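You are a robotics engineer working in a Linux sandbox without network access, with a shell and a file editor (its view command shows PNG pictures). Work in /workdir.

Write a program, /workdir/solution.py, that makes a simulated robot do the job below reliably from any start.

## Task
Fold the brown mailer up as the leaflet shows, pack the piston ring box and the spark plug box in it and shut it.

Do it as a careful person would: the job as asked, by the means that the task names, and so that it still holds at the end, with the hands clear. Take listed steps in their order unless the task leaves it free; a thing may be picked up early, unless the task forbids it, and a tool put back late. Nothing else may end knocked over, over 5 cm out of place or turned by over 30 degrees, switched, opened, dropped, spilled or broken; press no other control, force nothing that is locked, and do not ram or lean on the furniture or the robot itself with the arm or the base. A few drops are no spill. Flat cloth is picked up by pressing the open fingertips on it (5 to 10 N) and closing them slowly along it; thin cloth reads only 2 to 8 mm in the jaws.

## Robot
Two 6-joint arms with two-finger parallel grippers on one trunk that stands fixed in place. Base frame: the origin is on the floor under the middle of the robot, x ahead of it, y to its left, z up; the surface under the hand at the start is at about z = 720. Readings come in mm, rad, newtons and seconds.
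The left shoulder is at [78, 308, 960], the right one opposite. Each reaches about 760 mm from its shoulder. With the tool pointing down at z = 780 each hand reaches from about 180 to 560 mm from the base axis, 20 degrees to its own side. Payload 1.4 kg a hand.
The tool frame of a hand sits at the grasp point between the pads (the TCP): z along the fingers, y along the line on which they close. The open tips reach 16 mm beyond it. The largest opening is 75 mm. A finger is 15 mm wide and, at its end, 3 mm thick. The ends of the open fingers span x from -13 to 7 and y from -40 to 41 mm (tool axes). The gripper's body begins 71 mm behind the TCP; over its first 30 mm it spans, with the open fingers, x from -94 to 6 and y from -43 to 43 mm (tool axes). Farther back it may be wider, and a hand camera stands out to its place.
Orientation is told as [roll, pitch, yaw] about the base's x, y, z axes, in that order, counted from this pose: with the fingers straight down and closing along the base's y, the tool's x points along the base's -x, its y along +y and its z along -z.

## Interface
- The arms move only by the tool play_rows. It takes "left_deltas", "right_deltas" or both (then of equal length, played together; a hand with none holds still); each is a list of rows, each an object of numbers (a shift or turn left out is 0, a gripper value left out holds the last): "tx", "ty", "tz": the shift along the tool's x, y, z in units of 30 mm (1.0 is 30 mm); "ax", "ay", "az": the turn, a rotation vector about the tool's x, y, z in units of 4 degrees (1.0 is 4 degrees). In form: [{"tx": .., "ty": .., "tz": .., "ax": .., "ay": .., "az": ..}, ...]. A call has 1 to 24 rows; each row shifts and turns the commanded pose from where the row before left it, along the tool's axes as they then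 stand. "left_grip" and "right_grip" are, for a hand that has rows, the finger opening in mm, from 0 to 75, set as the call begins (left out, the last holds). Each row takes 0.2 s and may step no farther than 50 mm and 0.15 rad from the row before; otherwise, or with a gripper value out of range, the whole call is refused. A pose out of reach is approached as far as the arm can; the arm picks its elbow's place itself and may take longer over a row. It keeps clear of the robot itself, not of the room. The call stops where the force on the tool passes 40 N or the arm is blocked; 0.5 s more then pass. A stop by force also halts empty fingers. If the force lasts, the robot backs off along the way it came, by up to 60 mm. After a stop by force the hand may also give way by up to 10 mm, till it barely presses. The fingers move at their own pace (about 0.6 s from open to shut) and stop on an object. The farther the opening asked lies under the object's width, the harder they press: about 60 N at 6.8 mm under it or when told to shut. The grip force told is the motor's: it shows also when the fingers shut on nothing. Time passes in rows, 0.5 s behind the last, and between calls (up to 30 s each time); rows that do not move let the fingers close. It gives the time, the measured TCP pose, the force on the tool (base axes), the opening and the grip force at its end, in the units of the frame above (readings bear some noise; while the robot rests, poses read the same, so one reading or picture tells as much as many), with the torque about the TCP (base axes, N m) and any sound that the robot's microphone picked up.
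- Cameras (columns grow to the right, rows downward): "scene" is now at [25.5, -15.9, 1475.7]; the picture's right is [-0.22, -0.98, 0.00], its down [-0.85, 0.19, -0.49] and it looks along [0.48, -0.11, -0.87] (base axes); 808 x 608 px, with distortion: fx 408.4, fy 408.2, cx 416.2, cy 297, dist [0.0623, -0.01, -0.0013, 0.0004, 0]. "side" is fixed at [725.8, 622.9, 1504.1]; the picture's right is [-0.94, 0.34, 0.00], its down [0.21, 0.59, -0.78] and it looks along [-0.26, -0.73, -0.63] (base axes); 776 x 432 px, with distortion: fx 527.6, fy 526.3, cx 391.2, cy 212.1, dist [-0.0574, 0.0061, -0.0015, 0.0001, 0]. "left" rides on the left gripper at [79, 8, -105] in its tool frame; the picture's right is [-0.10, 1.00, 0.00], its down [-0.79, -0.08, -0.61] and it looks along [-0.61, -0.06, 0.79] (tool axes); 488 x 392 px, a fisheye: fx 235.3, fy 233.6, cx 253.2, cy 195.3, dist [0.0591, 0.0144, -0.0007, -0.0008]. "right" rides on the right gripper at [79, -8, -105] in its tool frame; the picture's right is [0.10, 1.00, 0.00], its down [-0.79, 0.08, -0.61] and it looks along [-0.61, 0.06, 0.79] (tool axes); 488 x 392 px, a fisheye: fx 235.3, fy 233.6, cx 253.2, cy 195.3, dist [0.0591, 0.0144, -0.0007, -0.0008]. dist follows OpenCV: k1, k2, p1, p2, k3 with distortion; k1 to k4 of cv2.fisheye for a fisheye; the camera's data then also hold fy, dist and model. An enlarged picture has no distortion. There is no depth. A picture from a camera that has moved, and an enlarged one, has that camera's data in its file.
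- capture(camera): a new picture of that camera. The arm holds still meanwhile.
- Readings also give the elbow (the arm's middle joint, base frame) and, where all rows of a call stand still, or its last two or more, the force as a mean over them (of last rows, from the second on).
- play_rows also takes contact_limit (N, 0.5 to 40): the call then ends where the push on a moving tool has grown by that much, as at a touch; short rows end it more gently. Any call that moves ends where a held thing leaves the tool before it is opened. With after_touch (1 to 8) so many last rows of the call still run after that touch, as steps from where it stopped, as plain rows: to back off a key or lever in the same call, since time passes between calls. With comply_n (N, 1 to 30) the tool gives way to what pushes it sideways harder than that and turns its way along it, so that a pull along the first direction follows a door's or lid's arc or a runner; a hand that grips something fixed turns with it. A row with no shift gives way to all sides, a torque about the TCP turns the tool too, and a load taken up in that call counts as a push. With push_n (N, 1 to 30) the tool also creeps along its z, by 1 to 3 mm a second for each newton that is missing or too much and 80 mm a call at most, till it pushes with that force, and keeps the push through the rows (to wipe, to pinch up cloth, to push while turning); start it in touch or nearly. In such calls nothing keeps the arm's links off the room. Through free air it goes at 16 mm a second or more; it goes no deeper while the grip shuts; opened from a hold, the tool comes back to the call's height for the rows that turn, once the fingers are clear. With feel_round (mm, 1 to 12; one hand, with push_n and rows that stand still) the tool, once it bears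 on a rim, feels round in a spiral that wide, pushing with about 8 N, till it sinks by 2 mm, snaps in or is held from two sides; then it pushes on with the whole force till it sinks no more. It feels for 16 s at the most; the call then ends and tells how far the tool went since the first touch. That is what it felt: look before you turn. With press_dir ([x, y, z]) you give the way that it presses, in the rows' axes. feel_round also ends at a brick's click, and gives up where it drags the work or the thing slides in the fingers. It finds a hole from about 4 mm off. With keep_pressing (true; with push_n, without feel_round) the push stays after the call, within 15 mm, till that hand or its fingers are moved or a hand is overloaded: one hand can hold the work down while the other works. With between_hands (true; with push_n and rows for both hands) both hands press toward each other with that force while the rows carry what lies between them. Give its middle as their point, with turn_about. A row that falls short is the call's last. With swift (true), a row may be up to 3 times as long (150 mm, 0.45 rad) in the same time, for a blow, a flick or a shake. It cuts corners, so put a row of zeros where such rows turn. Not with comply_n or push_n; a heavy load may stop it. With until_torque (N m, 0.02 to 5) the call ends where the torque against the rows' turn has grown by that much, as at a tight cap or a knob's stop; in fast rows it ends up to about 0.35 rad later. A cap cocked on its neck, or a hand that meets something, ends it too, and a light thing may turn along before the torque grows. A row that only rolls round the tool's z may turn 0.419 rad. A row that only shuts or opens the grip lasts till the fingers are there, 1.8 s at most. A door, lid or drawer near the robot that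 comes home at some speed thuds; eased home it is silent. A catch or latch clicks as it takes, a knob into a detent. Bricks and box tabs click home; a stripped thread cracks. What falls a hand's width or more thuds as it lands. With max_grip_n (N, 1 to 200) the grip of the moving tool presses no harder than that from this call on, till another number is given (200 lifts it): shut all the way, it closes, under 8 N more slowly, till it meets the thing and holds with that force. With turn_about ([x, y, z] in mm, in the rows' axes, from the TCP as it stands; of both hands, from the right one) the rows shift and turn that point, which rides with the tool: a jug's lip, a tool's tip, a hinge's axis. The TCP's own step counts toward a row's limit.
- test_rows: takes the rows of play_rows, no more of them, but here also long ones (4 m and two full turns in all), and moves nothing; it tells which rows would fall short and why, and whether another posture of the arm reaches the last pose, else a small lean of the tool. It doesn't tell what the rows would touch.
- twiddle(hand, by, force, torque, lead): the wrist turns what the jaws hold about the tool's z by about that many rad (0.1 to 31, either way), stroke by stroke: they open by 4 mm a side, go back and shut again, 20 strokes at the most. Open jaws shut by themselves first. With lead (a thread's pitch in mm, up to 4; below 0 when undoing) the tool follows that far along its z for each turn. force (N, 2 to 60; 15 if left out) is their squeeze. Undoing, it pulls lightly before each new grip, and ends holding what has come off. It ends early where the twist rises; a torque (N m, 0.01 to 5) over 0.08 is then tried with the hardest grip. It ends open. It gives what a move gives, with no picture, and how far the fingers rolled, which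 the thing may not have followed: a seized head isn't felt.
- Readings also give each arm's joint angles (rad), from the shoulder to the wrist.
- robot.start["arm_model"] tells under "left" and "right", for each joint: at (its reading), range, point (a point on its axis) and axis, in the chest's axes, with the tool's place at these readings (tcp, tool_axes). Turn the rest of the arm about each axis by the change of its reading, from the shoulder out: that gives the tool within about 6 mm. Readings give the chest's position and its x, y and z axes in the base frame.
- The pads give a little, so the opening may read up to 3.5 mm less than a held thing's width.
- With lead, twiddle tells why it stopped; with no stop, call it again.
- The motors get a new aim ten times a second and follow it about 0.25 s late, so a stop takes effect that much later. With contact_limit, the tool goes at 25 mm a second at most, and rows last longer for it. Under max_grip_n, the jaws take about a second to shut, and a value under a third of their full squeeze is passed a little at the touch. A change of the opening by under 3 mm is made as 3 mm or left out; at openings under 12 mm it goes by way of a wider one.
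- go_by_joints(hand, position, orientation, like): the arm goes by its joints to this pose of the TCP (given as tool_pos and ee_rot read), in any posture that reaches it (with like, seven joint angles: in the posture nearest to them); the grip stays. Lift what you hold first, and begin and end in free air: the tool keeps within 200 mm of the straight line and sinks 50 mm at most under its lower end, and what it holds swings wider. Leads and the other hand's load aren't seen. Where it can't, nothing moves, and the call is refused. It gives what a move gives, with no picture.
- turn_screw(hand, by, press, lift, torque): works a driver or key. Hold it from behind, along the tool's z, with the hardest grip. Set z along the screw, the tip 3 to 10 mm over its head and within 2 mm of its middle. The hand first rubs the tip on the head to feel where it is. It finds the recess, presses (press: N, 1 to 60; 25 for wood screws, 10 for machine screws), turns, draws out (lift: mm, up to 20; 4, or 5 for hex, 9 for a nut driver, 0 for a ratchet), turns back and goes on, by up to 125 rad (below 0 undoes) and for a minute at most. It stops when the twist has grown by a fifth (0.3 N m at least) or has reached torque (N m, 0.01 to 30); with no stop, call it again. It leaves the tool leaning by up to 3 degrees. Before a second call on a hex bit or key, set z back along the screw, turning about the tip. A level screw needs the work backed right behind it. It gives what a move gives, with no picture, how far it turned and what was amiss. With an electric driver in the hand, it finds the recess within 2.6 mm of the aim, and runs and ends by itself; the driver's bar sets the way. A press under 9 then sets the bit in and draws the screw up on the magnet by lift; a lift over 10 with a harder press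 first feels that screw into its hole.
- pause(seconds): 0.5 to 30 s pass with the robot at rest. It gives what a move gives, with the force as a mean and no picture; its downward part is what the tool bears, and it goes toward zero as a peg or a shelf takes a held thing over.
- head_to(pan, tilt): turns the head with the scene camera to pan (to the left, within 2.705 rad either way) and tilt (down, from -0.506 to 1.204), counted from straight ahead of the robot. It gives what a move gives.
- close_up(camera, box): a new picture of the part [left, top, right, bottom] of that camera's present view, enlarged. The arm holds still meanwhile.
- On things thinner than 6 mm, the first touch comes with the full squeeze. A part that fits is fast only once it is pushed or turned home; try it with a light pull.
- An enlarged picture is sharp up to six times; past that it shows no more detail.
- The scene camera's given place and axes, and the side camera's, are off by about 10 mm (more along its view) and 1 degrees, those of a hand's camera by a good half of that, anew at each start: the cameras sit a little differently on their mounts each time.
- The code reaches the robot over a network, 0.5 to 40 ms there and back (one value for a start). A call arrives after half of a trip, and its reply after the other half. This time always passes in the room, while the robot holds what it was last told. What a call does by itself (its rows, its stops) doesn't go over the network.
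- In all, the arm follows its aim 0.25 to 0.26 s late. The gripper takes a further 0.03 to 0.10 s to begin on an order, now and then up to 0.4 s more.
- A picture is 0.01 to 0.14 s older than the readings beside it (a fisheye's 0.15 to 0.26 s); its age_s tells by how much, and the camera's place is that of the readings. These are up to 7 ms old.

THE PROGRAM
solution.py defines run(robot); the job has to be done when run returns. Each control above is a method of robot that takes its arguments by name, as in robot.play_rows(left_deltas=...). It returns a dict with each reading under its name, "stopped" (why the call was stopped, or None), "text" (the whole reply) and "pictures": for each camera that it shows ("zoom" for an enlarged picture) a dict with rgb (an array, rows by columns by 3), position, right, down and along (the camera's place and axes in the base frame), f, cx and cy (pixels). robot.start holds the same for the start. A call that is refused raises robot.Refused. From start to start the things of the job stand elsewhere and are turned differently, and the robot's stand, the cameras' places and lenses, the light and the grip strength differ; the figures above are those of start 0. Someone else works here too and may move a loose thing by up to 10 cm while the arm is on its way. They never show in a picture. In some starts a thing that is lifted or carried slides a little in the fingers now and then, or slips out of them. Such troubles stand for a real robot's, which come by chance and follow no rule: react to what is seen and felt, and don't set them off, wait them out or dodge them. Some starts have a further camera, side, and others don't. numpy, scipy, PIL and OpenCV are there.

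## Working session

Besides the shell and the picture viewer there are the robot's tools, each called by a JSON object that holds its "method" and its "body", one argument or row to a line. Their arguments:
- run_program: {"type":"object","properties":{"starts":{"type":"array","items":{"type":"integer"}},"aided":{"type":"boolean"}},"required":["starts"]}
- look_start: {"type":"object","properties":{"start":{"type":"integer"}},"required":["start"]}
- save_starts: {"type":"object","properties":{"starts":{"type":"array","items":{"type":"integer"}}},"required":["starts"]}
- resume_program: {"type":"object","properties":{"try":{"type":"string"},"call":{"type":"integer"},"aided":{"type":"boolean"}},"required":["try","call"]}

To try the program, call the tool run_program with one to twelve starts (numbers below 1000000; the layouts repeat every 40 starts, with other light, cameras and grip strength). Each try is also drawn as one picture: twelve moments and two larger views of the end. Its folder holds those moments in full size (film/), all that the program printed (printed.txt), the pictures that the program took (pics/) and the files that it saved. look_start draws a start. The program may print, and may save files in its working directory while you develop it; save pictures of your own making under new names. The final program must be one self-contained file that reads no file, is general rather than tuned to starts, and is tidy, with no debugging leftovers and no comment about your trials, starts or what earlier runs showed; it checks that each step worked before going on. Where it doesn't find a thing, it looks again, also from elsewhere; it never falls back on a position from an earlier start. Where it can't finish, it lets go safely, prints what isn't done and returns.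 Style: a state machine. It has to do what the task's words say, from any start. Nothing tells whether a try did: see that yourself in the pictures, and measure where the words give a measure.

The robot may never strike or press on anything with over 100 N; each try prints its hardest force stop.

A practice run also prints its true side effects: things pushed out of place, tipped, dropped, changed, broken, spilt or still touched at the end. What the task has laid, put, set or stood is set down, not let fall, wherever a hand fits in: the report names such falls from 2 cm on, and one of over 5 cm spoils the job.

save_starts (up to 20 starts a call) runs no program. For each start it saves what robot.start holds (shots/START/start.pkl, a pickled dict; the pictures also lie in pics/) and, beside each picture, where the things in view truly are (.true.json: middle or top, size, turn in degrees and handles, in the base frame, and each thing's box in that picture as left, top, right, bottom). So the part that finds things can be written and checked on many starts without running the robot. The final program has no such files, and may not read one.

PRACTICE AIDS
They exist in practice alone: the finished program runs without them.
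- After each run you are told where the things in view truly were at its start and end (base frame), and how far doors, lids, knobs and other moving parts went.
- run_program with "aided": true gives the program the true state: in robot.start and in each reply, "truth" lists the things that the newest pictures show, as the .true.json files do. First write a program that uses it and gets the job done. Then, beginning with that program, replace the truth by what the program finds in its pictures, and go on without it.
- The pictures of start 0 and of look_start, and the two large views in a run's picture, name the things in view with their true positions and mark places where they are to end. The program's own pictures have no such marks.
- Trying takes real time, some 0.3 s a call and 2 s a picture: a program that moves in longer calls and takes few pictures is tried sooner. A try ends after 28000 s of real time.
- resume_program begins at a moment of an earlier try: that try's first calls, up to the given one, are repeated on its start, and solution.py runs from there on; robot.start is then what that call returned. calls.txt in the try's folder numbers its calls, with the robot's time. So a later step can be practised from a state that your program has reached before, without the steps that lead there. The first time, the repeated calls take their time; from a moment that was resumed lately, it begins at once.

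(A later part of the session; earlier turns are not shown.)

```bash
cd /workdir && cat src/p1_arm.py src/p2_mailer.py
```

```text
"""Folds the brown mailer, packs the two small boxes in it and shuts it.

Lengths are in mm and forces in N. The mailer's own frame has its origin under the middle of its
floor, X to its right, Y toward its lid and Z up; hinge angles are in degrees, 0 when flat.
"""
import time
from dataclasses import dataclass, field, replace
from itertools import product

import cv2
import numpy as np
from scipy.spatial.transform import Rotation

# ------------------------------------------------------------------ geometry

X, Y, Z = np.eye(3)
BENCH = 720.0


def vec(*values):
    return np.array(values, float)


def unit(vector):
    return vector / (np.linalg.norm(vector, axis=-1, keepdims=True) + 1e-12)


def turn(vector):
    """The rotation matrix of a rotation vector."""
    return cv2.Rodrigues(np.asarray(vector, float))[0]


def turn_vector(axes):
    return Rotation.from_matrix(axes).as_rotvec()


def about(axis, degrees):
    return turn(axis * np.radians(degrees))


def heading(degrees):
    return vec(np.cos(np.radians(degrees)), np.sin(np.radians(degrees)), 0)


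def bearing(vector):
    return np.degrees(np.arctan2(vector[1], vector[0]))


def wrapped(degrees, period=360):
    return (degrees + period / 2) % period - period / 2


def steps(first, last, step):
    return np.linspace(first, last, int(np.ceil(abs(last - first) / step)) + 1)


def lean(toward, tilt, camera):
    """Tool axes: fingers down, the camera on the bearing `camera`, then the tips tilted to `toward`."""
    return about(heading(toward - 90), tilt) @ about(Z, camera) @ np.diag([1.0, -1, -1])


# ------------------------------------------------------------------ arms

SIDES = {"left": 1, "right": -1}
LOW = vec(-2.583, -1.536, 0.26, -1.536, 0.035, -2.059)
HIGH = vec(3.019, 2.059, 3.054, 1.536, 3.107, 2.059)
UPPER_ARM, FOREARM, FOREARM_KINK = 264.0, np.hypot(245, 60), np.arctan2(60, 245)
FLANGE_TO_TCP = vec(166.3, 0, -44)
FLANGE_TO_TOOL = np.array([[0, 0, 1.0], [0, 1, 0], [-1, 0, 0]])
POINTING_DOWN = np.diag([-1.0, 1, -1])
GAINS = vec(80, 80, 80, 10, 10, 10)                          # N m / rad
FLEX = np.radians([0.11, 0.06, 0.11, 0.4, 0.5, 0.5])         # rad / N m, behind the encoders
SAG = np.radians([0, 0.11, 0.33, 0.55, 0.5, 0.5])            # the same under the arm's own weight
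BACKLASH = np.radians([0.2, 0.22, 0.23, 0.22, 0.12, 0.6])
PLAY = BACKLASH + np.radians([0.2, 0.6, 0.35, 0.35, 0.3, 0.25])   # backlash and friction together
TIP = vec(0, 0, 15.5)


def arm_base(name):
    return vec(60, 300 * SIDES[name], 960)


def links(name, q):
    """The TCP, the tool's axes, and a point and the axis of each joint."""
    mirror = -SIDES[name]
    base = arm_base(name)
    swivel = turn(Z * mirror * q[0])
    shoulder = base + swivel @ vec(20, 0, 0)
    elbow = shoulder + swivel @ turn(Y * q[1]) @ vec(0, 0, UPPER_ARM)
    fore = swivel @ turn(Y * (q[1] + q[2] - np.pi / 2))
    knuckle = elbow + fore @ vec(245, 0, 60)
    pitched = fore @ turn(Y * q[3])
    wrist = knuckle + pitched @ vec(74, 0, 0)
    yawed = pitched @ turn(Z * -mirror * (q[4] - np.pi / 2))
    flange = yawed @ turn(X * mirror * q[5])
    across = swivel[:, 1]
    return (wrist + flange @ FLANGE_TO_TCP, flange @ FLANGE_TO_TOOL,
            np.array([base, shoulder, elbow, knuckle, wrist, wrist]),
            np.array([Z * mirror, across, across, across, -mirror * pitched[:, 2], mirror * yawed[:, 0]]))


def solve(name, tcp, axes):
    """The joint angles for a tool pose, and how far inside the arm's limits they are (rad)."""
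    mirror = -SIDES[name]
    flange = axes @ FLANGE_TO_TOOL.T
    wrist = tcp - flange @ FLANGE_TO_TCP - arm_base(name)
    azimuth = np.arctan2(wrist[1], wrist[0])
    swivel = turn(Z * azimuth)
    along = swivel.T @ flange[:, 0]
    sideways, pitch = np.arcsin(np.clip(along[1], -1, 1)), np.arctan2(-along[2], along[0])
    pitched = swivel @ turn(Y * pitch)
    knuckle = swivel.T @ (wrist - 74 * pitched[:, 0]) - vec(20, 0, 0)
    span = np.hypot(knuckle[0], knuckle[2])
    bend = np.arccos(np.clip((span ** 2 - UPPER_ARM ** 2 - FOREARM ** 2) / (2 * UPPER_ARM * FOREARM), -1, 1))
    shoulder = (np.arctan2(knuckle[0], knuckle[2])
                - np.arctan2(FOREARM * np.sin(bend), UPPER_ARM + FOREARM * np.cos(bend)))
    elbow = bend + FOREARM_KINK
    roll = (pitched @ turn(Z * sideways)).T @ flange
    q = vec(mirror * azimuth, shoulder, elbow, pitch - (shoulder + elbow - np.pi / 2),
            np.pi / 2 - mirror * sideways, mirror * np.arctan2(roll[2, 1], roll[1, 1]))
    return q, min((q - LOW).min(), (HIGH - q).min(), (UPPER_ARM + FOREARM - 4 - span) / 150)


def tool_pose(reply, name):
    axes = Rotation.from_euler("xyz", reply[name + "_ee_rot"]).as_matrix() @ POINTING_DOWN
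    return np.array(reply[name + "_tool_pos"], float), axes


@dataclass
class Spot:
    """Where the point `tip` of a tool is to be, how the tool is turned, and the force it exerts there."""
    point: np.ndarray
    axes: np.ndarray
    force: np.ndarray = field(default_factory=lambda: np.zeros(3))
    tip: np.ndarray = field(default_factory=lambda: TIP)

    @property
    def tcp(self):
        return self.point - self.axes @ self.tip

    def shifted(self, by):
        return replace(self, point=self.point + by, force=np.zeros(3))


class OutOfReach(Exception):
    pass


class Arm:
    """Turns true poses of the fingers into commands for soft joints with friction and wrong zeros."""

    def __init__(self, name, reply):
        self.name = name
        self.offset = np.zeros(6)
        self.read(reply)
        self.start_over()

    def read(self, reply):
        self.reading = tool_pose(reply, self.name)
        self.motors = solve(self.name, *self.reading)[0]
        self.gap = reply[self.name + "_finger_gap"]

    def start_over(self):
        """Goes on from where the arm stands, as after a stop."""
        self.sent = self.reading
        self.lead, self.slack, self.load = np.zeros((3, 6))
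        self.wanted = self.joints()
        self.goal = self.spot()

    def bending(self, q, load):
        """What the true joint angles have beyond the motors' readings."""
        tcp, axes, points, directions = links(self.name, q)
        middles = np.vstack([(points[1:4] + points[2:5]) / 2, points[4], tcp + axes @ vec(-38, 0, -110)])
        weights = 9.81e-3 * vec(1.3, 1.0, 0.45, 0.4, 0.75)
        levers = np.cross(directions[:, None], middles[None] - points[:, None])[..., 2]
        gravity = -(np.triu(levers, -1) * weights).sum(1)
        return self.offset + SAG * gravity - FLEX * load - self.slack

    def joints(self):
        return self.motors + self.bending(self.motors, self.load)

    def spot(self, tip=TIP):
        tcp, axes = links(self.name, self.joints())[:2]
        return Spot(tcp + axes @ tip, axes, tip=tip)

    def joints_for(self, spot):
        return solve(self.name, spot.tcp, spot.axes)[0]

    def margin(self, spot):
        """How far inside their limits the motors are at a spot."""
        q, margin = solve(self.name, spot.tcp, spot.axes)
        q = q - self.offset
        return min(margin, (q - LOW).min(), (HIGH - q).min())

    def command(self):
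        q = self.wanted - self.bending(self.wanted, self.load) + self.lead - self.slack + self.load / GAINS
        return links(self.name, np.clip(q, LOW + 0.02, HIGH - 0.02))[:2]

    def step_to(self, spot):
        q, margin = solve(self.name, spot.tcp, spot.axes)
        if margin < -0.1 or spot.point[2] < BENCH - 3:
            raise OutOfReach(f"the {self.name} hand cannot reach {spot.point.round()}")
        points, directions = links(self.name, q)[2:]
        self.lead = np.clip(self.lead + 8 * (q - self.wanted), -PLAY, PLAY)
        self.slack = self.lead * BACKLASH / PLAY
        self.load = np.cross(directions, (spot.point - points) / 1000) @ spot.force
        self.wanted, self.goal = q, spot
        return self.command()

    def follow(self, spots, pace):
        """Commands for straight lines through the spots, `pace` mm a row."""
        commands = []
        for spot in spots:
            old = self.goal
            start = old.tcp + old.axes @ spot.tip
            twist = turn_vector(old.axes.T @ spot.axes)
            rows = int(np.ceil(max(1, np.linalg.norm(spot.point - start) / pace, np.linalg.norm(twist) / 0.12,
                                   np.linalg.norm(spot.force - old.force) / (1 + pace / 5))))
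            for share in np.arange(1, rows + 1) / rows:
                commands.append(self.step_to(Spot(
                    start + (spot.point - start) * share, old.axes @ turn(twist * share),
                    old.force + (spot.force - old.force) * share, spot.tip)))
        return commands

    def swing(self, path):
        """Commands for a path of joint angles through free air."""
        poses = [links(self.name, q)[:2] for q in path]
        return [self.step_to(Spot(tcp + axes @ TIP, axes)) for tcp, axes in poses]

    def miss(self):
        return self.goal.point - self.spot(self.goal.tip).point

    def nudge(self):
        """A command that makes up for what the joints still lack of the last spot."""
        lack = self.wanted - self.joints()
        way = np.sign(lack)
        lead = way * np.maximum(0.8 * PLAY, way * (self.lead + lack - self.slack) + BACKLASH)
        self.lead = np.where(abs(lack) > np.radians(0.12), np.clip(lead, -4 * PLAY, 4 * PLAY), self.lead)
        return [self.command()]

    def rows(self, commands):
        """The rows of play_rows for the commands; one that is too long is cut up."""
        rows = []
        for tcp, axes in commands:
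            (start, old), twist = self.sent, turn_vector(self.sent[1].T @ axes)
            pieces = int(max(np.linalg.norm(tcp - start) / 48, np.linalg.norm(twist) / 0.145)) + 1
            for piece in range(pieces):
                shift = (old @ turn(twist * piece / pieces)).T @ (tcp - start) / pieces
                values = [*shift / 30, *np.degrees(twist / pieces) / 4]
                rows.append(dict(zip(("tx", "ty", "tz", "ax", "ay", "az"), map(float, values))))
            self.sent = tcp, axes
        return rows


def arm_balls(name, q, gap):
    """Balls (x, y, z, radius) that fill the hand and the forearm, the fingers' first."""
    tcp, axes, points, directions = links(name, q)
    hand = [(x, side * (gap / 2 + max(0, (10 - z) * 0.16)), z, radius) for side in (1, -1) for x, z, radius in
            ((0, 10, 5), (-3, -2, 8), (-14, -14, 9), (-2, -18, 8), (-8, -36, 14), (-32, -36, 14),
             (-8, -58, 16), (-40, -58, 16), (-76, -60, 16))]
    hand += [(x, y, -82, 19) for x in (-10, -44, -78) for y in (-28, 0, 28)]
    hand += [(-44, 0, z, 31) for z in (-110, -135, -160, -185)]
    hand += [(x, SIDES[name] * x / 10, -120, 8) for x in (5, 25, 45, 62)] + [(80, 8 * SIDES[name], -118, 18)]
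    hand = np.array(hand, float)
    hand[:, :3] = hand[:, :3] @ axes.T + tcp
    forearm = [(*(points[3] + (points[2] - points[3]) * share + 15 * Z), 42) for share in np.linspace(0.15, 1, 7)]
    motor = directions[4] * SIDES[name]
    wrist = [(*(points[4] + 72 * motor), 31), (*(points[4] + 68 * motor + 0.28 * (points[3] - points[4])), 31),
             (*(points[4] + 10 * motor), 32), (*(0.8 * points[3] + 0.2 * points[4] + 7 * motor), 46)]
    return np.vstack([hand, wrist, forearm])


def finger_ridges():
    """Points along the four edges of the shut fingers."""
    heights = np.arange(15.5, -54, -1.5)
    back = np.interp(-heights, [-15.5, 30, 53], [-6, -45, -92])
    half = np.interp(-heights, [-15.5, 12, 53], [2.3, 7, 24])
    return np.vstack([np.c_[x, side * half, heights] for x in (back, np.full_like(back, 6)) for side in (1, -1)])


FINGER_RIDGES = finger_ridges()


def standing(point, axes):
    """A hand whose fingertips stand on a level surface at a point."""
    return Spot(point, axes, tip=TIP - np.clip(8 * axes[2], -1, 1) * (6, 2.3, 0))


def gap_to_trunk(balls):
    outside = np.maximum(abs(balls[:, :3] - vec(20, 0, 840)) - vec(108, 400, 22), 0)
    return (np.linalg.norm(outside, axis=1) - balls[:, 3]).min() - 40


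def gap_between(balls, others):
    distances = np.linalg.norm(balls[:, None, :3] - others[None, :, :3], axis=2)
    return (distances - balls[:, None, 3] - others[None, :, 3]).min()


# ------------------------------------------------------------------ the mailer

CARD = 2.8
HALF_WIDTH, HALF_DEPTH, HEIGHT = 85.7, 50.5, 58.8
EAR_HINGE, EAR_LENGTH = 82.4, 46.0
LID_LENGTH, LID_HALF_WIDTH, WING_LENGTH, TUCK_LENGTH = 97.7, 74.4, 49.8, 53.6
OUTER_WALL, WALL_TOP, INNER_WALL = 59.0, 6.9, 56.2
LEFT, RIGHT = -1, 1


@dataclass
class Panel:
    """A piece of the flat blank with the hinge that joins it to its parent."""
    parent: str
    pivot: np.ndarray
    axis: np.ndarray
    outline: np.ndarray


def sided(side, name):
    return ("right " if side == RIGHT else "left ") + name


def make_panels():
    def symmetric(half):
        return np.array(half + [(-x, y) for x, y in half[::-1]])

    ear = np.array([(82.4, 53.8), (124.5, 53.8), (128.4, 57.7), (128.4, 91.3), (104, 106.2), (82.4, 107.4)])
    wing = np.array([(74.4, 112.1), (85, 114.2), (95, 119.3), (105, 128), (115, 140), (124.2, 153.8),
                     (124.2, 183.6), (74.4, 201)])
    outer = np.array([(85.7, -50.5), (90, -52), (144.7, -52), (144.7, 52), (90, 52), (85.7, 50.5)])
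    top = np.array([(144.7, -47.8), (151.6, -47.8), (151.6, 47.8), (144.7, 47.8)])
    inner = np.array([(151.6, -47.8), (207.8, -44.8), (207.8, 44.8), (151.6, 47.8)])
    panels = {
        "floor": Panel(None, 0 * X, X, symmetric([(85.7, -50.5), (85.7, 50.5)])),
        "front wall": Panel("floor", -50.5 * Y, -X, symmetric(
            [(3.3, -99), (8.5, -102.8), (11, -109.4), (82.4, -109.4), (82.4, -50.5)])),
        "back wall": Panel("floor", 50.5 * Y, X, symmetric([(82.4, 50.5), (82.4, 109.3)])),
        "lid": Panel("back wall", 109.3 * Y, X, symmetric([(74.4, 109.3), (74.4, 207)])),
        "tuck flap": Panel("lid", 207 * Y, X, symmetric(
            [(69.9, 207), (69.9, 238.6), (68.1, 247.1), (63.4, 254.1), (56.3, 258.9), (48, 260.6)]))}
    for side in (LEFT, RIGHT):
        for name, parent, hinge, outline in (
                ("front ear", "front wall", 82.4, ear * (1, -1)), ("back ear", "back wall", 82.4, ear),
                ("outer wall", "floor", 85.7, outer), ("wall top", sided(side, "outer wall"), 144.7, top),
                ("inner wall", sided(side, "wall top"), 151.6, inner), ("lid wing", "lid", 74.4, wing)):
            panels[sided(side, name)] = Panel(parent, side * hinge * X, -side * Y, outline * (side, 1))
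    return panels


PANELS = make_panels()
NAMES = list(PANELS)
FLOOR_CORNERS = np.c_[PANELS["floor"].outline, np.zeros(4)]


RASTER_ORIGIN = vec(215, 115)
SLOTS = [np.array([(80.7, -11), (76.3, -11), (76.3, 11), (80.7, 11)]) * (side, 1) for side in (LEFT, RIGHT)]


def blank_raster():
    """The flat blank at half a millimetre a cell: which panel lies there."""
    raster = np.full((770, 860), -1, np.int16)
    for index, outline in [*enumerate(panel.outline for panel in PANELS.values()), *((-1, slot) for slot in SLOTS)]:
        cv2.fillPoly(raster, [((outline + RASTER_ORIGIN) * 16).astype(np.int32)], index, shift=3)
    return raster


BLANK = blank_raster()


def panel_at(points):
    columns, rows = np.moveaxis((points[..., :2] + RASTER_ORIGIN) * 2 + 0.5, -1, 0)
    return BLANK[np.clip(rows, 0, BLANK.shape[0] - 1).astype(int), np.clip(columns, 0, BLANK.shape[1] - 1).astype(int)]


def inside(outline, points):
    a, b = outline, np.roll(outline, -1, 0)
    x, y = points[:, :1], points[:, 1:2]
    crossing = a[:, 0] + (y - a[:, 1]) * (b[:, 0] - a[:, 0]) / (b[:, 1] - a[:, 1] + 1e-12)
    return (((a[:, 1] > y) != (b[:, 1] > y)) & (x < crossing)).sum(1) % 2 == 1


def distance_to(outline, points):
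    """Distance in the plane from points to a polygon, 0 inside it."""
    edges = np.roll(outline, -1, 0) - outline
    offsets = points[:, None, :2] - outline
    shares = np.clip((offsets * edges).sum(2) / (edges ** 2).sum(1), 0, 1)
    return np.linalg.norm(offsets - shares[..., None] * edges, axis=2).min(1) * ~inside(outline, points)


def panel_frames(angles):
    """For each panel the rotation and shift from the flat blank's mid-plane to the mailer's frame."""
    frames = {"floor": (np.eye(3), Z * CARD / 2)}
    for name, panel in PANELS.items():
        if panel.parent:
            fold = about(panel.axis, angles.get(name, 0))
            axes, shift = frames[panel.parent]
            frames[name] = axes @ fold, axes @ (panel.pivot - fold @ panel.pivot) + shift
    return frames


def on_panel(name, angles, x, y, z=0):
    """Where a point of the flat blank gets to, and its panel's axes."""
    axes, shift = panel_frames(angles)[name]
    return axes @ vec(x, y, z) + shift, axes


def against(angles, point, axes, force=0.0, off=0.0, face=1):
    """Shut fingers that push on the card's outer face (-1: inner), their tip at a point of the blank and never lower."""
    place, panel = on_panel(NAMES[panel_at(vec(*point))], angles, *point)
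    in_plane = [index for index, (other, _) in enumerate(panel_frames(angles).values()) if other[:, 2] @ panel[:, 2] > 0.95]
    panel = panel * (1, 1, face)
    normal = panel[:, 2]
    back = unit(-normal + Z * max(0, normal[2]))
    ridges, way = (FINGER_RIDGES - TIP) @ axes.T @ panel + CARD / 2 * Z, back @ panel
    depths = -ridges[:, 2] / way[2]
    on_card = np.isin(panel_at((ridges + depths[:, None] * way)[:, :2] + point), in_plane)
    push = normal - 0.5 * min(0, axes[:, 2] @ normal) * axes[:, 2]
    return Spot(place + (depths[on_card].max(initial=CARD / 2) + off) * back, axes, force * push / (push @ normal))


@dataclass
class Mailer:
    centre: np.ndarray
    yaw: float
    angles: dict = field(default_factory=lambda: dict.fromkeys(NAMES[1:], 0.0))

    @property
    def axes(self):
        return about(Z, self.yaw)

    def to_base(self, points):
        return points @ self.axes.T + self.centre

    def from_base(self, points):
        return (points - self.centre) @ self.axes

    def placed(self, spot):
        axes = self.axes
        return Spot(self.to_base(spot.point), axes @ spot.axes, axes @ spot.force, spot.tip)

    def gaps_to(self, balls):
        """For each panel how far it is from the nearest of the balls."""
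        points, gaps = self.from_base(balls[:, :3]), {}
        for name, (axes, shift) in panel_frames(self.angles).items():
            flat = (points - shift) @ axes
            gaps[name] = (np.hypot(distance_to(PANELS[name].outline, flat), flat[:, 2]) - balls[:, 3]).min() - CARD / 2
        return gaps


@dataclass
class Parcel:
    """One of the two boxes to be packed; its yaw is the bearing of its length."""
    name: str
    size: np.ndarray
    green: bool
    berth: float            # where along X it is to lie in the mailer
    centre: np.ndarray = None
    yaw: float = 0.0
    held: bool = False
    packed: bool = False

    def balls(self):
        spans = (self.size - self.size[2]) / 2
        grid = np.array(list(product(*(steps(-span, span, 14) for span in spans))))
        return np.c_[grid @ about(Z, self.yaw).T + self.centre, np.full(len(grid), 0.75 * self.size[2])]

    def gap_to(self, balls):
        if self.centre is None:
            return np.inf
        outside = np.maximum(abs((balls[:, :3] - self.centre) @ about(Z, self.yaw)) - self.size / 2, 0)
        return (np.linalg.norm(outside, axis=1) - balls[:, 3]).min()
```

```bash
cd /workdir && cat src/p3_sight.py
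```

```text
# ------------------------------------------------------------------ pictures

@dataclass
class Camera:
    """A pinhole (enlarged pictures) or a fisheye (the hands' own pictures)."""
    picture: dict
    position: np.ndarray
    axes: np.ndarray

    @classmethod
    def of(cls, picture):
        return cls(picture, vec(*picture["position"]), np.transpose([picture[key] for key in ("right", "down", "along")]))

    def carried(self, shift, turned):
        return Camera(self.picture, turned @ self.position + shift, turned @ self.axes)

    def seen_from(self, origin, axes):
        return self.carried(-axes.T @ origin, axes.T)

    def adjusted(self, change):
        return Camera(self.picture, self.position + change[:3], about(change[3:], 1) @ self.axes)

    def project(self, points):
        lens, local = self.picture, (points - self.position) @ self.axes
        if lens.get("model") == "fisheye":
            radius = np.linalg.norm(local[..., :2], axis=-1) + 1e-9
            angle = np.arctan2(radius, local[..., 2])
            scale = angle * np.polyval([*lens["dist"][::-1], 1], angle ** 2) / radius
        else:
            scale = 1 / np.maximum(local[..., 2], 1)
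        return local[..., :2] * scale[..., None] * (lens["f"], lens.get("fy", lens["f"])) + (lens["cx"], lens["cy"])

    def sees(self, points):
        pixels, size = self.project(points), vec(*self.picture["rgb"].shape[1::-1])
        return (abs(pixels - size / 2) < size / 2 - 5).all(-1) & (unit(points - self.position) @ self.axes[:, 2] > 0.42)

    def across(self, points, tangents, outward):
        """For points of edges: their pixels, the edges' normals there, and how a shift moves them along those."""
        pixels = self.project(points)
        slopes = np.stack([self.project(points + 0.1 * axis) - pixels for axis in (X, Y, Z)], -1) * 10
        normals = unit(np.einsum("nij,nj->ni", slopes, tangents)[:, ::-1] * (1, -1))
        gains = np.einsum("ni,nij->nj", normals, slopes)
        signs = np.sign((gains * outward).sum(1))[:, None]
        return pixels, normals * signs, gains * signs


def sample(image, pixels):
    if not pixels.size:
        return np.zeros(pixels.shape[:-1] + image.shape[2:], np.float32)
    return cv2.remap(image, pixels.astype(np.float32), None, cv2.INTER_LINEAR, borderMode=cv2.BORDER_REPLICATE)


def profiles(image, pixels, normals, offsets):
    return sample(image, pixels[:, None] + normals[:, None] * offsets[:, None])


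def smooth(picture):
    return cv2.GaussianBlur(picture["rgb"].astype(np.float32), (0, 0), 0.7)


def colour_cast(picture):
    """What grey looks like to a camera; most of the room is grey."""
    pixels = smooth(picture)[::4, ::4].reshape(-1, 3)
    pixels = pixels[pixels.min(1) > np.percentile(pixels.min(1), 55)]
    return np.median(pixels / pixels.mean(1, keepdims=True), axis=0).astype(np.float32)


def best_offsets(strengths, slopes, offsets, spreads):
    """Along each normal the likeliest edge: where its slope is steepest, and its strength."""
    rows, last = np.arange(len(strengths)), len(offsets) - 2
    best = np.clip((strengths * np.exp(-0.5 * (offsets / spreads[:, None]) ** 2)).argmax(1), 1, last)
    found = strengths[rows, best]
    for _ in range(4):
        best = np.clip(best + np.argmax([slopes[rows, best + step] for step in (-1, 0, 1)], axis=0) - 1, 1, last)
    before, peak, after = (slopes[rows, best + step] for step in (-1, 0, 1))
    misses = offsets[best] + 0.25 * np.clip((before - after) / np.minimum(before - 2 * peak + after, -1e-6), -2, 2)
    return misses, np.maximum(found, strengths[rows, best])


def robust_step(jacobian, misses, weights, scales, prior, away):
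    """The change that best explains the misses, given a prior `away` from here; and its information matrix."""
    change = np.zeros(len(away))
    for grace in (3, 1.7, 1, 1):
        trust = weights / scales ** 2 / (1 + ((misses - jacobian @ change) / (grace * scales)) ** 2) ** 2
        information = jacobian.T @ (jacobian * trust[:, None]) + prior
        change = np.linalg.solve(information, jacobian.T @ (trust * misses) + prior @ away)
    return change, information


def finger_outline():
    """Points and tangents of the open fingers' outline as their own camera sees it, and its outward side."""
    outline = np.array([(6, 22.6, -48), (6, 15.1, -30), (6, 7.55, -12), (6, 4.66, 4), (6, 2.57, 15.5), (6, 0, 15.5),
                        (-5.5, 0, 15.5), (-19, 0, 0), (-28.8, 0, -15), (-38.8, 0, -30), (-45.8, 0, -40)]) + 38.2 * Y
    points = np.vstack([start + (end - start) * (np.arange(count)[:, None] + 0.5) / count
                        for start, end, count in zip(outline, outline[1:], (6, 6, 6, 5, 2, 3, 6, 6, 6, 3))])
    tangents = np.repeat(unit(np.diff(outline, axis=0)), (6, 6, 6, 5, 2, 3, 6, 6, 6, 3), axis=0)
    return np.vstack([points, points * (1, -1, 1)]), np.vstack([tangents, tangents * (-1, 1, -1)])


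def fit_mount(camera):
    """Corrects a hand camera's place in its tool's frame by the dark outline of the open fingers."""
    points, tangents = finger_outline()
    grey, change = smooth(camera.picture).mean(2), np.zeros(6)
    for spread in (16, 12, 7, 4, 3, 3):
        now = camera.adjusted(change)
        pixels, normals, gains = now.across(points, tangents, np.cross(points - now.position, tangents))
        offsets = np.arange(-spread, spread + 0.1, 0.5)
        rises = profiles(grey, pixels, normals, offsets + 1) - profiles(grey, pixels, normals, offsets - 1)
        misses, rises = best_offsets(rises, rises, offsets, np.full(len(points), spread))
        jacobian = -np.c_[gains, np.radians(np.cross(points - now.position, gains))]
        prior = np.diag(np.repeat([4.0, 0.45], 3) ** -2)
        change += robust_step(jacobian, misses, (rises > 10) / 3, max(0.7, spread / 4), prior, -change)[0]
    return camera.adjusted(change), np.mean((abs(misses) < 0.7) & (rises > 10))


# ------------------------------------------------------------------ seeing the mailer

def blank_edges():
    """Points along the cuts and folds: their panel, their place and outward normal, and the panel beyond a fold."""
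    found = []
    loops = [(index, panel.outline, 1) for index, panel in enumerate(PANELS.values())] + [(0, slot, -1) for slot in SLOTS]
    for index, outline, facing in loops:
        ends = np.roll(outline, -1, 0)
        winding = facing * np.sign((outline * ends[:, ::-1] * (1, -1)).sum())
        for start, end in zip(outline, ends):
            count = max(1, int(np.linalg.norm(end - start) / 4.5))
            normal = winding * unit(end - start)[::-1] * (1, -1)
            for point in start + (end - start) * (np.arange(count)[:, None] + 0.5) / count:
                beyond = panel_at(point + normal)
                if beyond < 0 and not ("inner" in NAMES[index] and abs(point[1]) < 12):
                    found += [(index, *point, face * CARD / 2, *normal, 0, -1) for face in (1, -1)]
                elif beyond >= 0 and PANELS[NAMES[beyond]].parent == NAMES[index]:
                    found.append((index, *point, 0, *normal, 0, beyond))
    found = np.array(found)
    return found[:, 0].astype(int), found[:, 1:4], found[:, 4:7], found[:, 7].astype(int)


EDGE_PANELS, EDGE_POINTS, EDGE_NORMALS, EDGE_BEYOND = blank_edges()


def lineage(name):
    return [name, *lineage(PANELS[name].parent)] if name else []


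CARRIES = np.array([[hinge in lineage(name) for hinge in NAMES[1:]] for name in NAMES])

# The unknowns: the head camera's error, the mailer's place and hinges, and the arms' lasting and passing errors.
HEAD, PLACE, HINGES = slice(0, 6), slice(6, 9), slice(9, 25)
ZEROS = {"left": slice(25, 31), "right": slice(31, 37)}
SLACK = {"left": slice(37, 43), "right": slice(43, 49)}
SLACK_SPREAD = vec(0.25, 0.3, 0.35, 0.45, 0.45, 0.55)


def hinge_index(name):
    return HINGES.start + NAMES.index(name) - 1


def mailer_of(state):
    x, y, yaw = state[PLACE]
    return Mailer(vec(x, y, BENCH), yaw, dict(zip(NAMES[1:], state[HINGES])))


def arm_error(state, name):
    return np.radians(state[ZEROS[name]] + state[SLACK[name]])


class Shape:
    """The mailer's panels in the base frame."""

    def __init__(self, mailer):
        frames = panel_frames(mailer.angles).values()
        self.axes = mailer.axes @ np.array([axes for axes, _ in frames])
        self.origins = mailer.to_base(np.array([shift for _, shift in frames]))

    def hits(self, eye, points):
        """For each panel and point, how far beyond the point the ray from the eye meets the panel."""
        start = np.einsum("ki,kij->kj", eye - self.origins, self.axes)[:, None]
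        rays = unit(points - eye) @ self.axes
        lengths = -start[..., 2] / (rays[..., 2] + 1e-9)
        met = panel_at(start[..., :2] + lengths[..., None] * rays[..., :2]) == np.arange(len(NAMES))[:, None]
        return np.where(met & (lengths > 0), lengths - np.linalg.norm(points - eye, axis=1), np.inf)


def screened(eye, points, balls):
    """Which points are hidden by a ball."""
    rays, centres = unit(points - eye), balls[:, :3] - eye
    along = np.clip(rays @ centres.T, 0, np.linalg.norm(points - eye, axis=1)[:, None])
    return ((centres ** 2).sum(1) - 2 * along * (rays @ centres.T) + along ** 2 < balls[:, 3] ** 2).any(1)


@dataclass
class Edges:
    """Points where a picture should show an edge of the card."""
    panels: np.ndarray
    points: np.ndarray
    pixels: np.ndarray
    normals: np.ndarray
    gains: np.ndarray
    free: np.ndarray        # no card lies behind the edge
    dark: np.ndarray        # beyond the edge comes a gap or the dark flutes of a cut
    weights: np.ndarray


class View:
    """One picture, from the head (without `arm`) or from a hand, and what the robot hides in it."""

    def __init__(self, camera, cast, balls, arm=None):
        self.given, self.balls, self.arm = camera, balls, arm
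        self.joints = arm and arm.joints() - arm.offset
        self.colours = smooth(camera.picture) / cast
        self.tones = np.dstack([np.maximum(self.colours[..., 0] - self.colours[..., 2], 0), self.colours[..., 0]])

    def camera(self, state):
        if not self.arm:
            return self.given.adjusted(state[HEAD])
        return self.given.carried(*links(self.arm.name, self.joints + arm_error(state, self.arm.name))[:2])

    def edges(self, state, among=slice(None)):
        camera, shape = self.camera(state), Shape(mailer_of(state))
        panels, flat, beyond = EDGE_PANELS[among], EDGE_POINTS[among], EDGE_BEYOND[among]
        axes = shape.axes[panels]
        points = np.einsum("nij,nj->ni", axes, flat) + shape.origins[panels]
        normals, onward = (np.einsum("nij,nj->ni", shape.axes[owners], EDGE_NORMALS[among]) for owners in (panels, beyond))
        faces, tangents = axes[..., 2] * np.sign(flat[:, 2:]), np.cross(normals, axes[..., 2])
        to_eye = unit(camera.position - points)
        sideways = unit(np.cross(tangents, to_eye))

        def dot(first, second):
            return (first * second).sum(1)

        fold, face_seen, cut_seen = beyond >= 0, dot(faces, to_eye) > 0, dot(normals, to_eye) > 0
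        outward = sideways * np.sign(dot(sideways, np.where((face_seen | fold)[:, None], normals, -faces)))[:, None]
        points = points + outward * fold[:, None] * CARD / 2
        band = abs(dot(faces, outward)) * CARD * cut_seen
        keep = np.flatnonzero(np.where(fold, dot(onward, outward) < -0.05, face_seen | cut_seen) & camera.sees(points)
                              & (abs(dot(tangents, to_eye)) < 0.97))
        own = np.arange(len(NAMES))[:, None]
        own = (own == panels[keep]) | (own == beyond[keep])
        inner = shape.hits(camera.position, (points - 2.5 * outward)[keep])
        outer = shape.hits(camera.position, (points + 2.0 * outward)[keep])
        near, far = (np.isinf(shape.hits(camera.position, (points + (by + band)[:, None] * outward)[keep]).min(0)) for by in (1, 6))
        pixels, normals, gains = camera.across(points[keep], tangents[keep], outward[keep])
        scale = np.linalg.norm(gains, axis=1)
        free, dark = near & far, near | ((band[keep] * scale > 1.2) & (abs(EDGE_NORMALS[among][keep, 1]) > 0.6))
        good = (np.isfinite(inner.min(0)) & (np.where(own, np.inf, np.minimum(inner, outer)).min(0) > -2)
                & (dark | (face_seen | fold)[keep]) & ~screened(camera.position, points[keep], self.balls))
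        weights = np.clip(scale * np.sqrt(1 - dot(tangents, to_eye)[keep] ** 2), 0, 1) * (0.3 + 0.4 * dark + 0.3 * free)
        pixels = pixels + 0.6 * normals * free[:, None]
        return Edges(*(values[good] for values in (panels[keep], points[keep], pixels, normals, gains, free, dark, weights)))

    def strengths(self, edges, reach):
        """How much the picture looks like each edge at offsets along its normal; about 1 where it does."""
        offsets = np.arange(-np.ceil(reach) - 3, np.ceil(reach) + 3.1, 0.5)
        along = edges.normals[:, ::-1] * (1.5, -1.5)
        both = sum(profiles(self.tones, edges.pixels + by * along, edges.normals, offsets) for by in (-1, 0, 1)) / 3
        free = edges.free[:, None]
        tone = np.where(free, both[..., 0], both[..., 1])
        level, drops = np.maximum(tone[:, :-12], tone[:, 2:-10]) + 8, tone[:, 4:-8] - tone[:, 8:-4]
        drops = np.where(edges.dark[:, None], np.maximum(drops, 0), abs(drops))
        bare = np.clip(1.8 - 3 * tone[:, 12:] / level, 0, 1)
        on_card = np.clip(8 * both[:, :-12, 0] / (both[:, :-12, 1] + 10) - 0.7, 0, 1)
        return drops / level * np.where(free, 2.2 * bare, 3.5) * on_card, drops, offsets[6:-6]

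    def agreement(self, edges, reach=1):
        return np.minimum(self.strengths(edges, reach)[0].max(1), 1)

    def score(self, state, among=slice(None), reach=1):
        edges = self.edges(state, among)
        return edges.weights @ (self.agreement(edges, reach) - 0.4)

    def jacobian(self, state, edges):
        """How far each unknown moves each edge along its normal in the picture."""
        def turning(axes, pivots):
            return np.radians(np.einsum("nki,ki->nk", np.cross(edges.points[:, None] - pivots, edges.gains[:, None]), axes))

        mailer, jacobian = mailer_of(state), np.zeros((len(edges.points), len(state)))
        shape, hinges = Shape(mailer), list(PANELS.values())[1:]
        axes, pivots = (np.einsum("kij,kj->ki", shape.axes[1:], [getattr(hinge, key) for hinge in hinges]) for key in ("axis", "pivot"))
        jacobian[:, HINGES] = turning(axes, pivots + shape.origins[1:]) * CARRIES[edges.panels]
        jacobian[:, PLACE] = np.c_[edges.gains[:, :2], turning(Z[None], mailer.centre[None])]
        if self.arm:
            name = self.arm.name
            pivots, axes = links(name, self.joints + arm_error(state, name))[2:]
            jacobian[:, ZEROS[name]] = jacobian[:, SLACK[name]] = -turning(axes, pivots)
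        else:
            jacobian[:, HEAD] = -np.c_[edges.gains, turning(np.eye(3), np.tile(self.camera(state).position, (3, 1)))]
        return jacobian


class Belief:
    """A Kalman filter over the unknowns, corrected by the mailer's edges in pictures."""

    def __init__(self):
        self.state = np.zeros(49)
        zeros = vec(1.2, 1.2, 1.5, 2.5, 2.5, 2.5)
        spreads = np.r_[np.full(3, 7), np.full(3, 0.7), np.full(3, 10), np.full(16, 0.5), zeros, zeros, SLACK_SPREAD, SLACK_SPREAD]
        self.covariance = np.diag(spreads ** 2)

    def spread(self, index):
        return np.sqrt(self.covariance.diagonal()[index])

    def expect(self, index, value, spread):
        """Forgets what was known of some unknowns."""
        self.state[index] = value
        self.covariance[index] = self.covariance[:, index] = 0
        self.loosen(index, spread)

    def loosen(self, index, spread):
        index = np.arange(len(self.state))[index]
        self.covariance[index, index] += np.square(spread)

    def refine(self, view, state, doubts):
        """Draws the model's edges to the picture's, searching as far as the shares `doubts` of the prior allow."""
        prior = np.linalg.inv(self.covariance)
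        for doubt in doubts:
            edges = view.edges(state)
            jacobian = view.jacobian(state, edges)
            spreads = np.clip(doubt * np.sqrt(((jacobian @ self.covariance) * jacobian).sum(1)), 1.5, 20)
            misses, strengths = best_offsets(*view.strengths(edges, 2 * spreads.max(initial=1)), spreads)
            weights = edges.weights * np.clip(2 * strengths - 0.5, 0, 1) * (abs(misses) < 2.5 * spreads) / 6
            change, information = robust_step(jacobian, misses, weights, spreads / 2, prior, self.state - state)
            state = state + change
        return state, information

    def scan(self, view, state):
        """Tries each doubtful hinge through its range, from the floor outward."""
        state = state.copy()
        for column, name in enumerate(NAMES[1:]):
            index, among = hinge_index(name), CARRIES[EDGE_PANELS, column] | (EDGE_BEYOND == column + 1)
            spread = self.spread(index)
            if spread < 3:
                continue
            lever = np.hypot(*np.ptp(EDGE_POINTS[among, :2] * abs(np.cross(PANELS[name].axis, Z))[:2], axis=0))
            angles = self.state[index] + steps(-3 * spread, 3 * spread, 150 / lever)
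            merits = []
            for state[index] in angles:
                merits.append(view.score(state, among, 2) / 2 - 0.5 * ((state[index] - self.state[index]) / spread) ** 2)
            state[index] = angles[np.argmax(merits)]
        return state

    def fit(self, view, state=None):
        """The best explanation of a picture, its information matrix, and the share of the edges that agree."""
        def merit(found):
            away = found[0] - self.state
            return view.score(found[0]) / 2 - 0.5 * away @ np.linalg.solve(self.covariance, away)

        best = self.refine(view, self.state if state is None else state, (1.5, 1, 0.6, 0.3, 0.1, 0, 0))
        for _ in range(2):
            scanned = self.scan(view, best[0])
            if abs(scanned - best[0]).max() < 3:
                break
            best = max(best, self.refine(view, scanned, (0.2, 0.1, 0, 0)), key=merit)
        edges = view.edges(best[0])
        return *best, edges.weights @ (view.agreement(edges) > 0.5) / (edges.weights.sum() + 10)

    def accept(self, state, information):
        self.state, self.covariance = state, np.linalg.inv(information)

    def search(self, view):
        """Looks for the mailer, folded as believed, all over the bench; the best places first."""
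        camera, cell = view.camera(self.state), 4
        grid = bench_grid(cell)
        red, green, blue = np.moveaxis(sample(view.colours, camera.project(grid)), -1, 0)
        brown = (red - blue) / (red + green + blue + 25)
        known = camera.sees(grid) & ~screened(camera.position, grid.reshape(-1, 3), view.balls).reshape(brown.shape)
        card = (np.clip((brown - 0.075) * 30, -1, 1) * known).astype(np.float32)
        patch = np.stack(np.meshgrid(*[np.arange(-300, 301, cell)] * 2, 0), -1)[:, :, 0]
        believed, found = mailer_of(self.state), []
        for yaw in range(-180, 180, 5):
            shape = Shape(replace(believed, yaw=yaw))
            inner = np.isfinite(shape.hits(camera.position, (patch + believed.centre).reshape(-1, 3)).min(0))
            inner = inner.reshape(patch.shape[:2]).astype(np.float32)
            matches = cv2.filter2D(card, -1, 2 * inner - cv2.dilate(inner, np.ones((11, 11))), borderType=cv2.BORDER_CONSTANT)
            found.append((matches.max(), *grid.reshape(-1, 3)[matches.argmax(), :2], yaw))
        return [vec(*place[1:]) for place in sorted(found, reverse=True)[:3]]


# ------------------------------------------------------------------ seeing the boxes and the bench

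def cuboid_edges():
    """For the twelve edges of a unit cube: five points on each, and the normals of the two faces that meet there."""
    normals = np.array([(first * np.eye(3)[axis - 1], second * np.eye(3)[axis - 2], np.eye(3)[axis])
                        for axis, first, second in product(range(3), (1, -1), (1, -1))])
    points = (normals[:, None, 0] + normals[:, None, 1]) / 2 + normals[:, None, 2] * np.linspace(-0.4, 0.4, 5)[:, None]
    return points, normals[:, :2]


CUBE_POINTS, CUBE_FACES = cuboid_edges()


def tint(colours, parcel):
    """How surely colours are a box's own, from 0 to 1."""
    red, green, blue = np.moveaxis(colours / (colours.sum(-1, keepdims=True) + 25), -1, 0)
    return np.clip((green - red - 0.03) * 20 if parcel.green else (np.minimum(red, green) - blue - 0.13) * 15, 0, 1)


def parcel_scores(view, camera, parcel, places, width):
    """How well a box's outline fits the picture at each place (x, y, yaw), looking `width` pixels to both sides."""
    centres, axes = np.c_[places[:, :2], np.full(len(places), parcel.centre[2])], Rotation.from_euler("z", places[:, 2:], True).as_matrix()
    points = np.einsum("hij,epj->hepi", axes, CUBE_POINTS * parcel.size) + centres[:, None, None]
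    faces = (np.einsum("hij,efj,hei->hef", axes, CUBE_FACES, camera.position - points[:, :, 2]) > 0).sum(2)[..., None]
    pixels = camera.project(points)
    normals = unit(pixels[:, :, 3:4] - pixels[:, :, 1:2])[..., ::-1] * (1, -1)
    normals = normals * np.sign(((pixels - camera.project(centres)[:, None, None]) * normals).sum(-1, keepdims=True))
    inner, outer = (sample(view.colours, (pixels + by * normals).reshape(len(places), -1, 2)).reshape(*pixels.shape[:3], 3)
                    for by in (-width, width))
    contrast = np.tanh(np.linalg.norm(inner - outer, axis=-1) / (0.4 * np.maximum(inner, outer).sum(-1) + 20) * 2)
    seen = ~screened(camera.position, points[:, :, 2].reshape(-1, 3), view.balls).reshape(faces.shape) & camera.sees(points)
    lengths = np.linalg.norm(pixels[:, :, 4] - pixels[:, :, 0], axis=-1)[..., None] * (faces > 0)
    fits = np.where(faces == 1, contrast + tint(inner, parcel) - 1.5 * tint(outer, parcel), 0.6 * contrast)
    return (fits * seen * lengths).sum((1, 2)) / (5 * lengths.sum((1, 2)))


def fit_parcel(view, camera, parcel, reach):
    """The box at the best place within `reach` of where it is believed to be, and how well it fits there."""
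    place = vec(*parcel.centre[:2], parcel.yaw)
    scale = camera.picture["f"] / np.linalg.norm(parcel.centre - camera.position)
    for span, step, swing, notch in ((reach, 4, 90, 10), (4, 1.5, 10, 3.5), (1.5, 0.5, 3, 1)):
        shifts = steps(-span, span, step)
        places = place + np.array(list(product(shifts, shifts, steps(-swing, swing, notch))))
        scores = parcel_scores(view, camera, parcel, places, max(1.3, 0.8 * step * scale))
        place = places[scores.argmax()]
    return replace(parcel, centre=vec(*place[:2], parcel.centre[2]), yaw=place[2]), scores.max()


def bench_grid(cell, height=0.0):
    return np.stack(np.meshgrid(np.arange(-150, 1050, cell), np.arange(-800, 600, cell), BENCH + height), -1)[:, :, 0]


def search_parcel(view, camera, parcel):
    """The best fit of a box among the patches of its colour on the bench."""
    grid = bench_grid(2, parcel.size[2] / 2)
    own = (tint(sample(view.colours, camera.project(grid)), parcel) > 0.5) & camera.sees(grid) & (grid[..., 0] < 900)
    count, _, sizes, middles = cv2.connectedComponentsWithStats(cv2.dilate(own.astype(np.uint8), np.ones((5, 5))))
    patches = sorted(range(1, count), key=lambda patch: -sizes[patch, cv2.CC_STAT_AREA])[:4]
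    fits = [fit_parcel(view, camera, replace(parcel, centre=grid[int(middles[patch, 1]), int(middles[patch, 0])]), 28)
            for patch in patches if sizes[patch, cv2.CC_STAT_AREA] > 60]
    return max(fits, key=lambda fit: fit[1], default=(parcel, 0))


def find_bench_edge(view, camera, on_bench):
    """The bench's front edge as (inward normal, offset): the innermost long line before the things on the bench."""
    light, lines = np.log(view.colours.sum(2) + 20), []
    for angle in np.arange(-65, 20, 0.5):
        normal, along = heading(angle), heading(angle + 90)
        nearest = (on_bench @ normal).min()
        offsets = np.arange(nearest - 300, nearest - 10, 2.0)
        points = offsets[:, None, None] * normal + (on_bench[0] @ along + np.arange(-700, 700, 12))[:, None] * along + BENCH * Z
        seen = camera.sees(points) & (points[..., 0] > 225)
        profile = sample(light, camera.project(points))
        rises = np.clip((profile[4:] - profile[:-4]) / 0.15, -1, 1) * seen[2:-2]
        scores = rises.sum(1) / (seen[2:-2].sum(1) + 15)
        lines.append((scores.max(), normal, offsets[2:-2][np.flatnonzero(scores > 0.7 * scores.max())[-1]] - 2))
    return max(lines, key=lambda line: line[0])
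```

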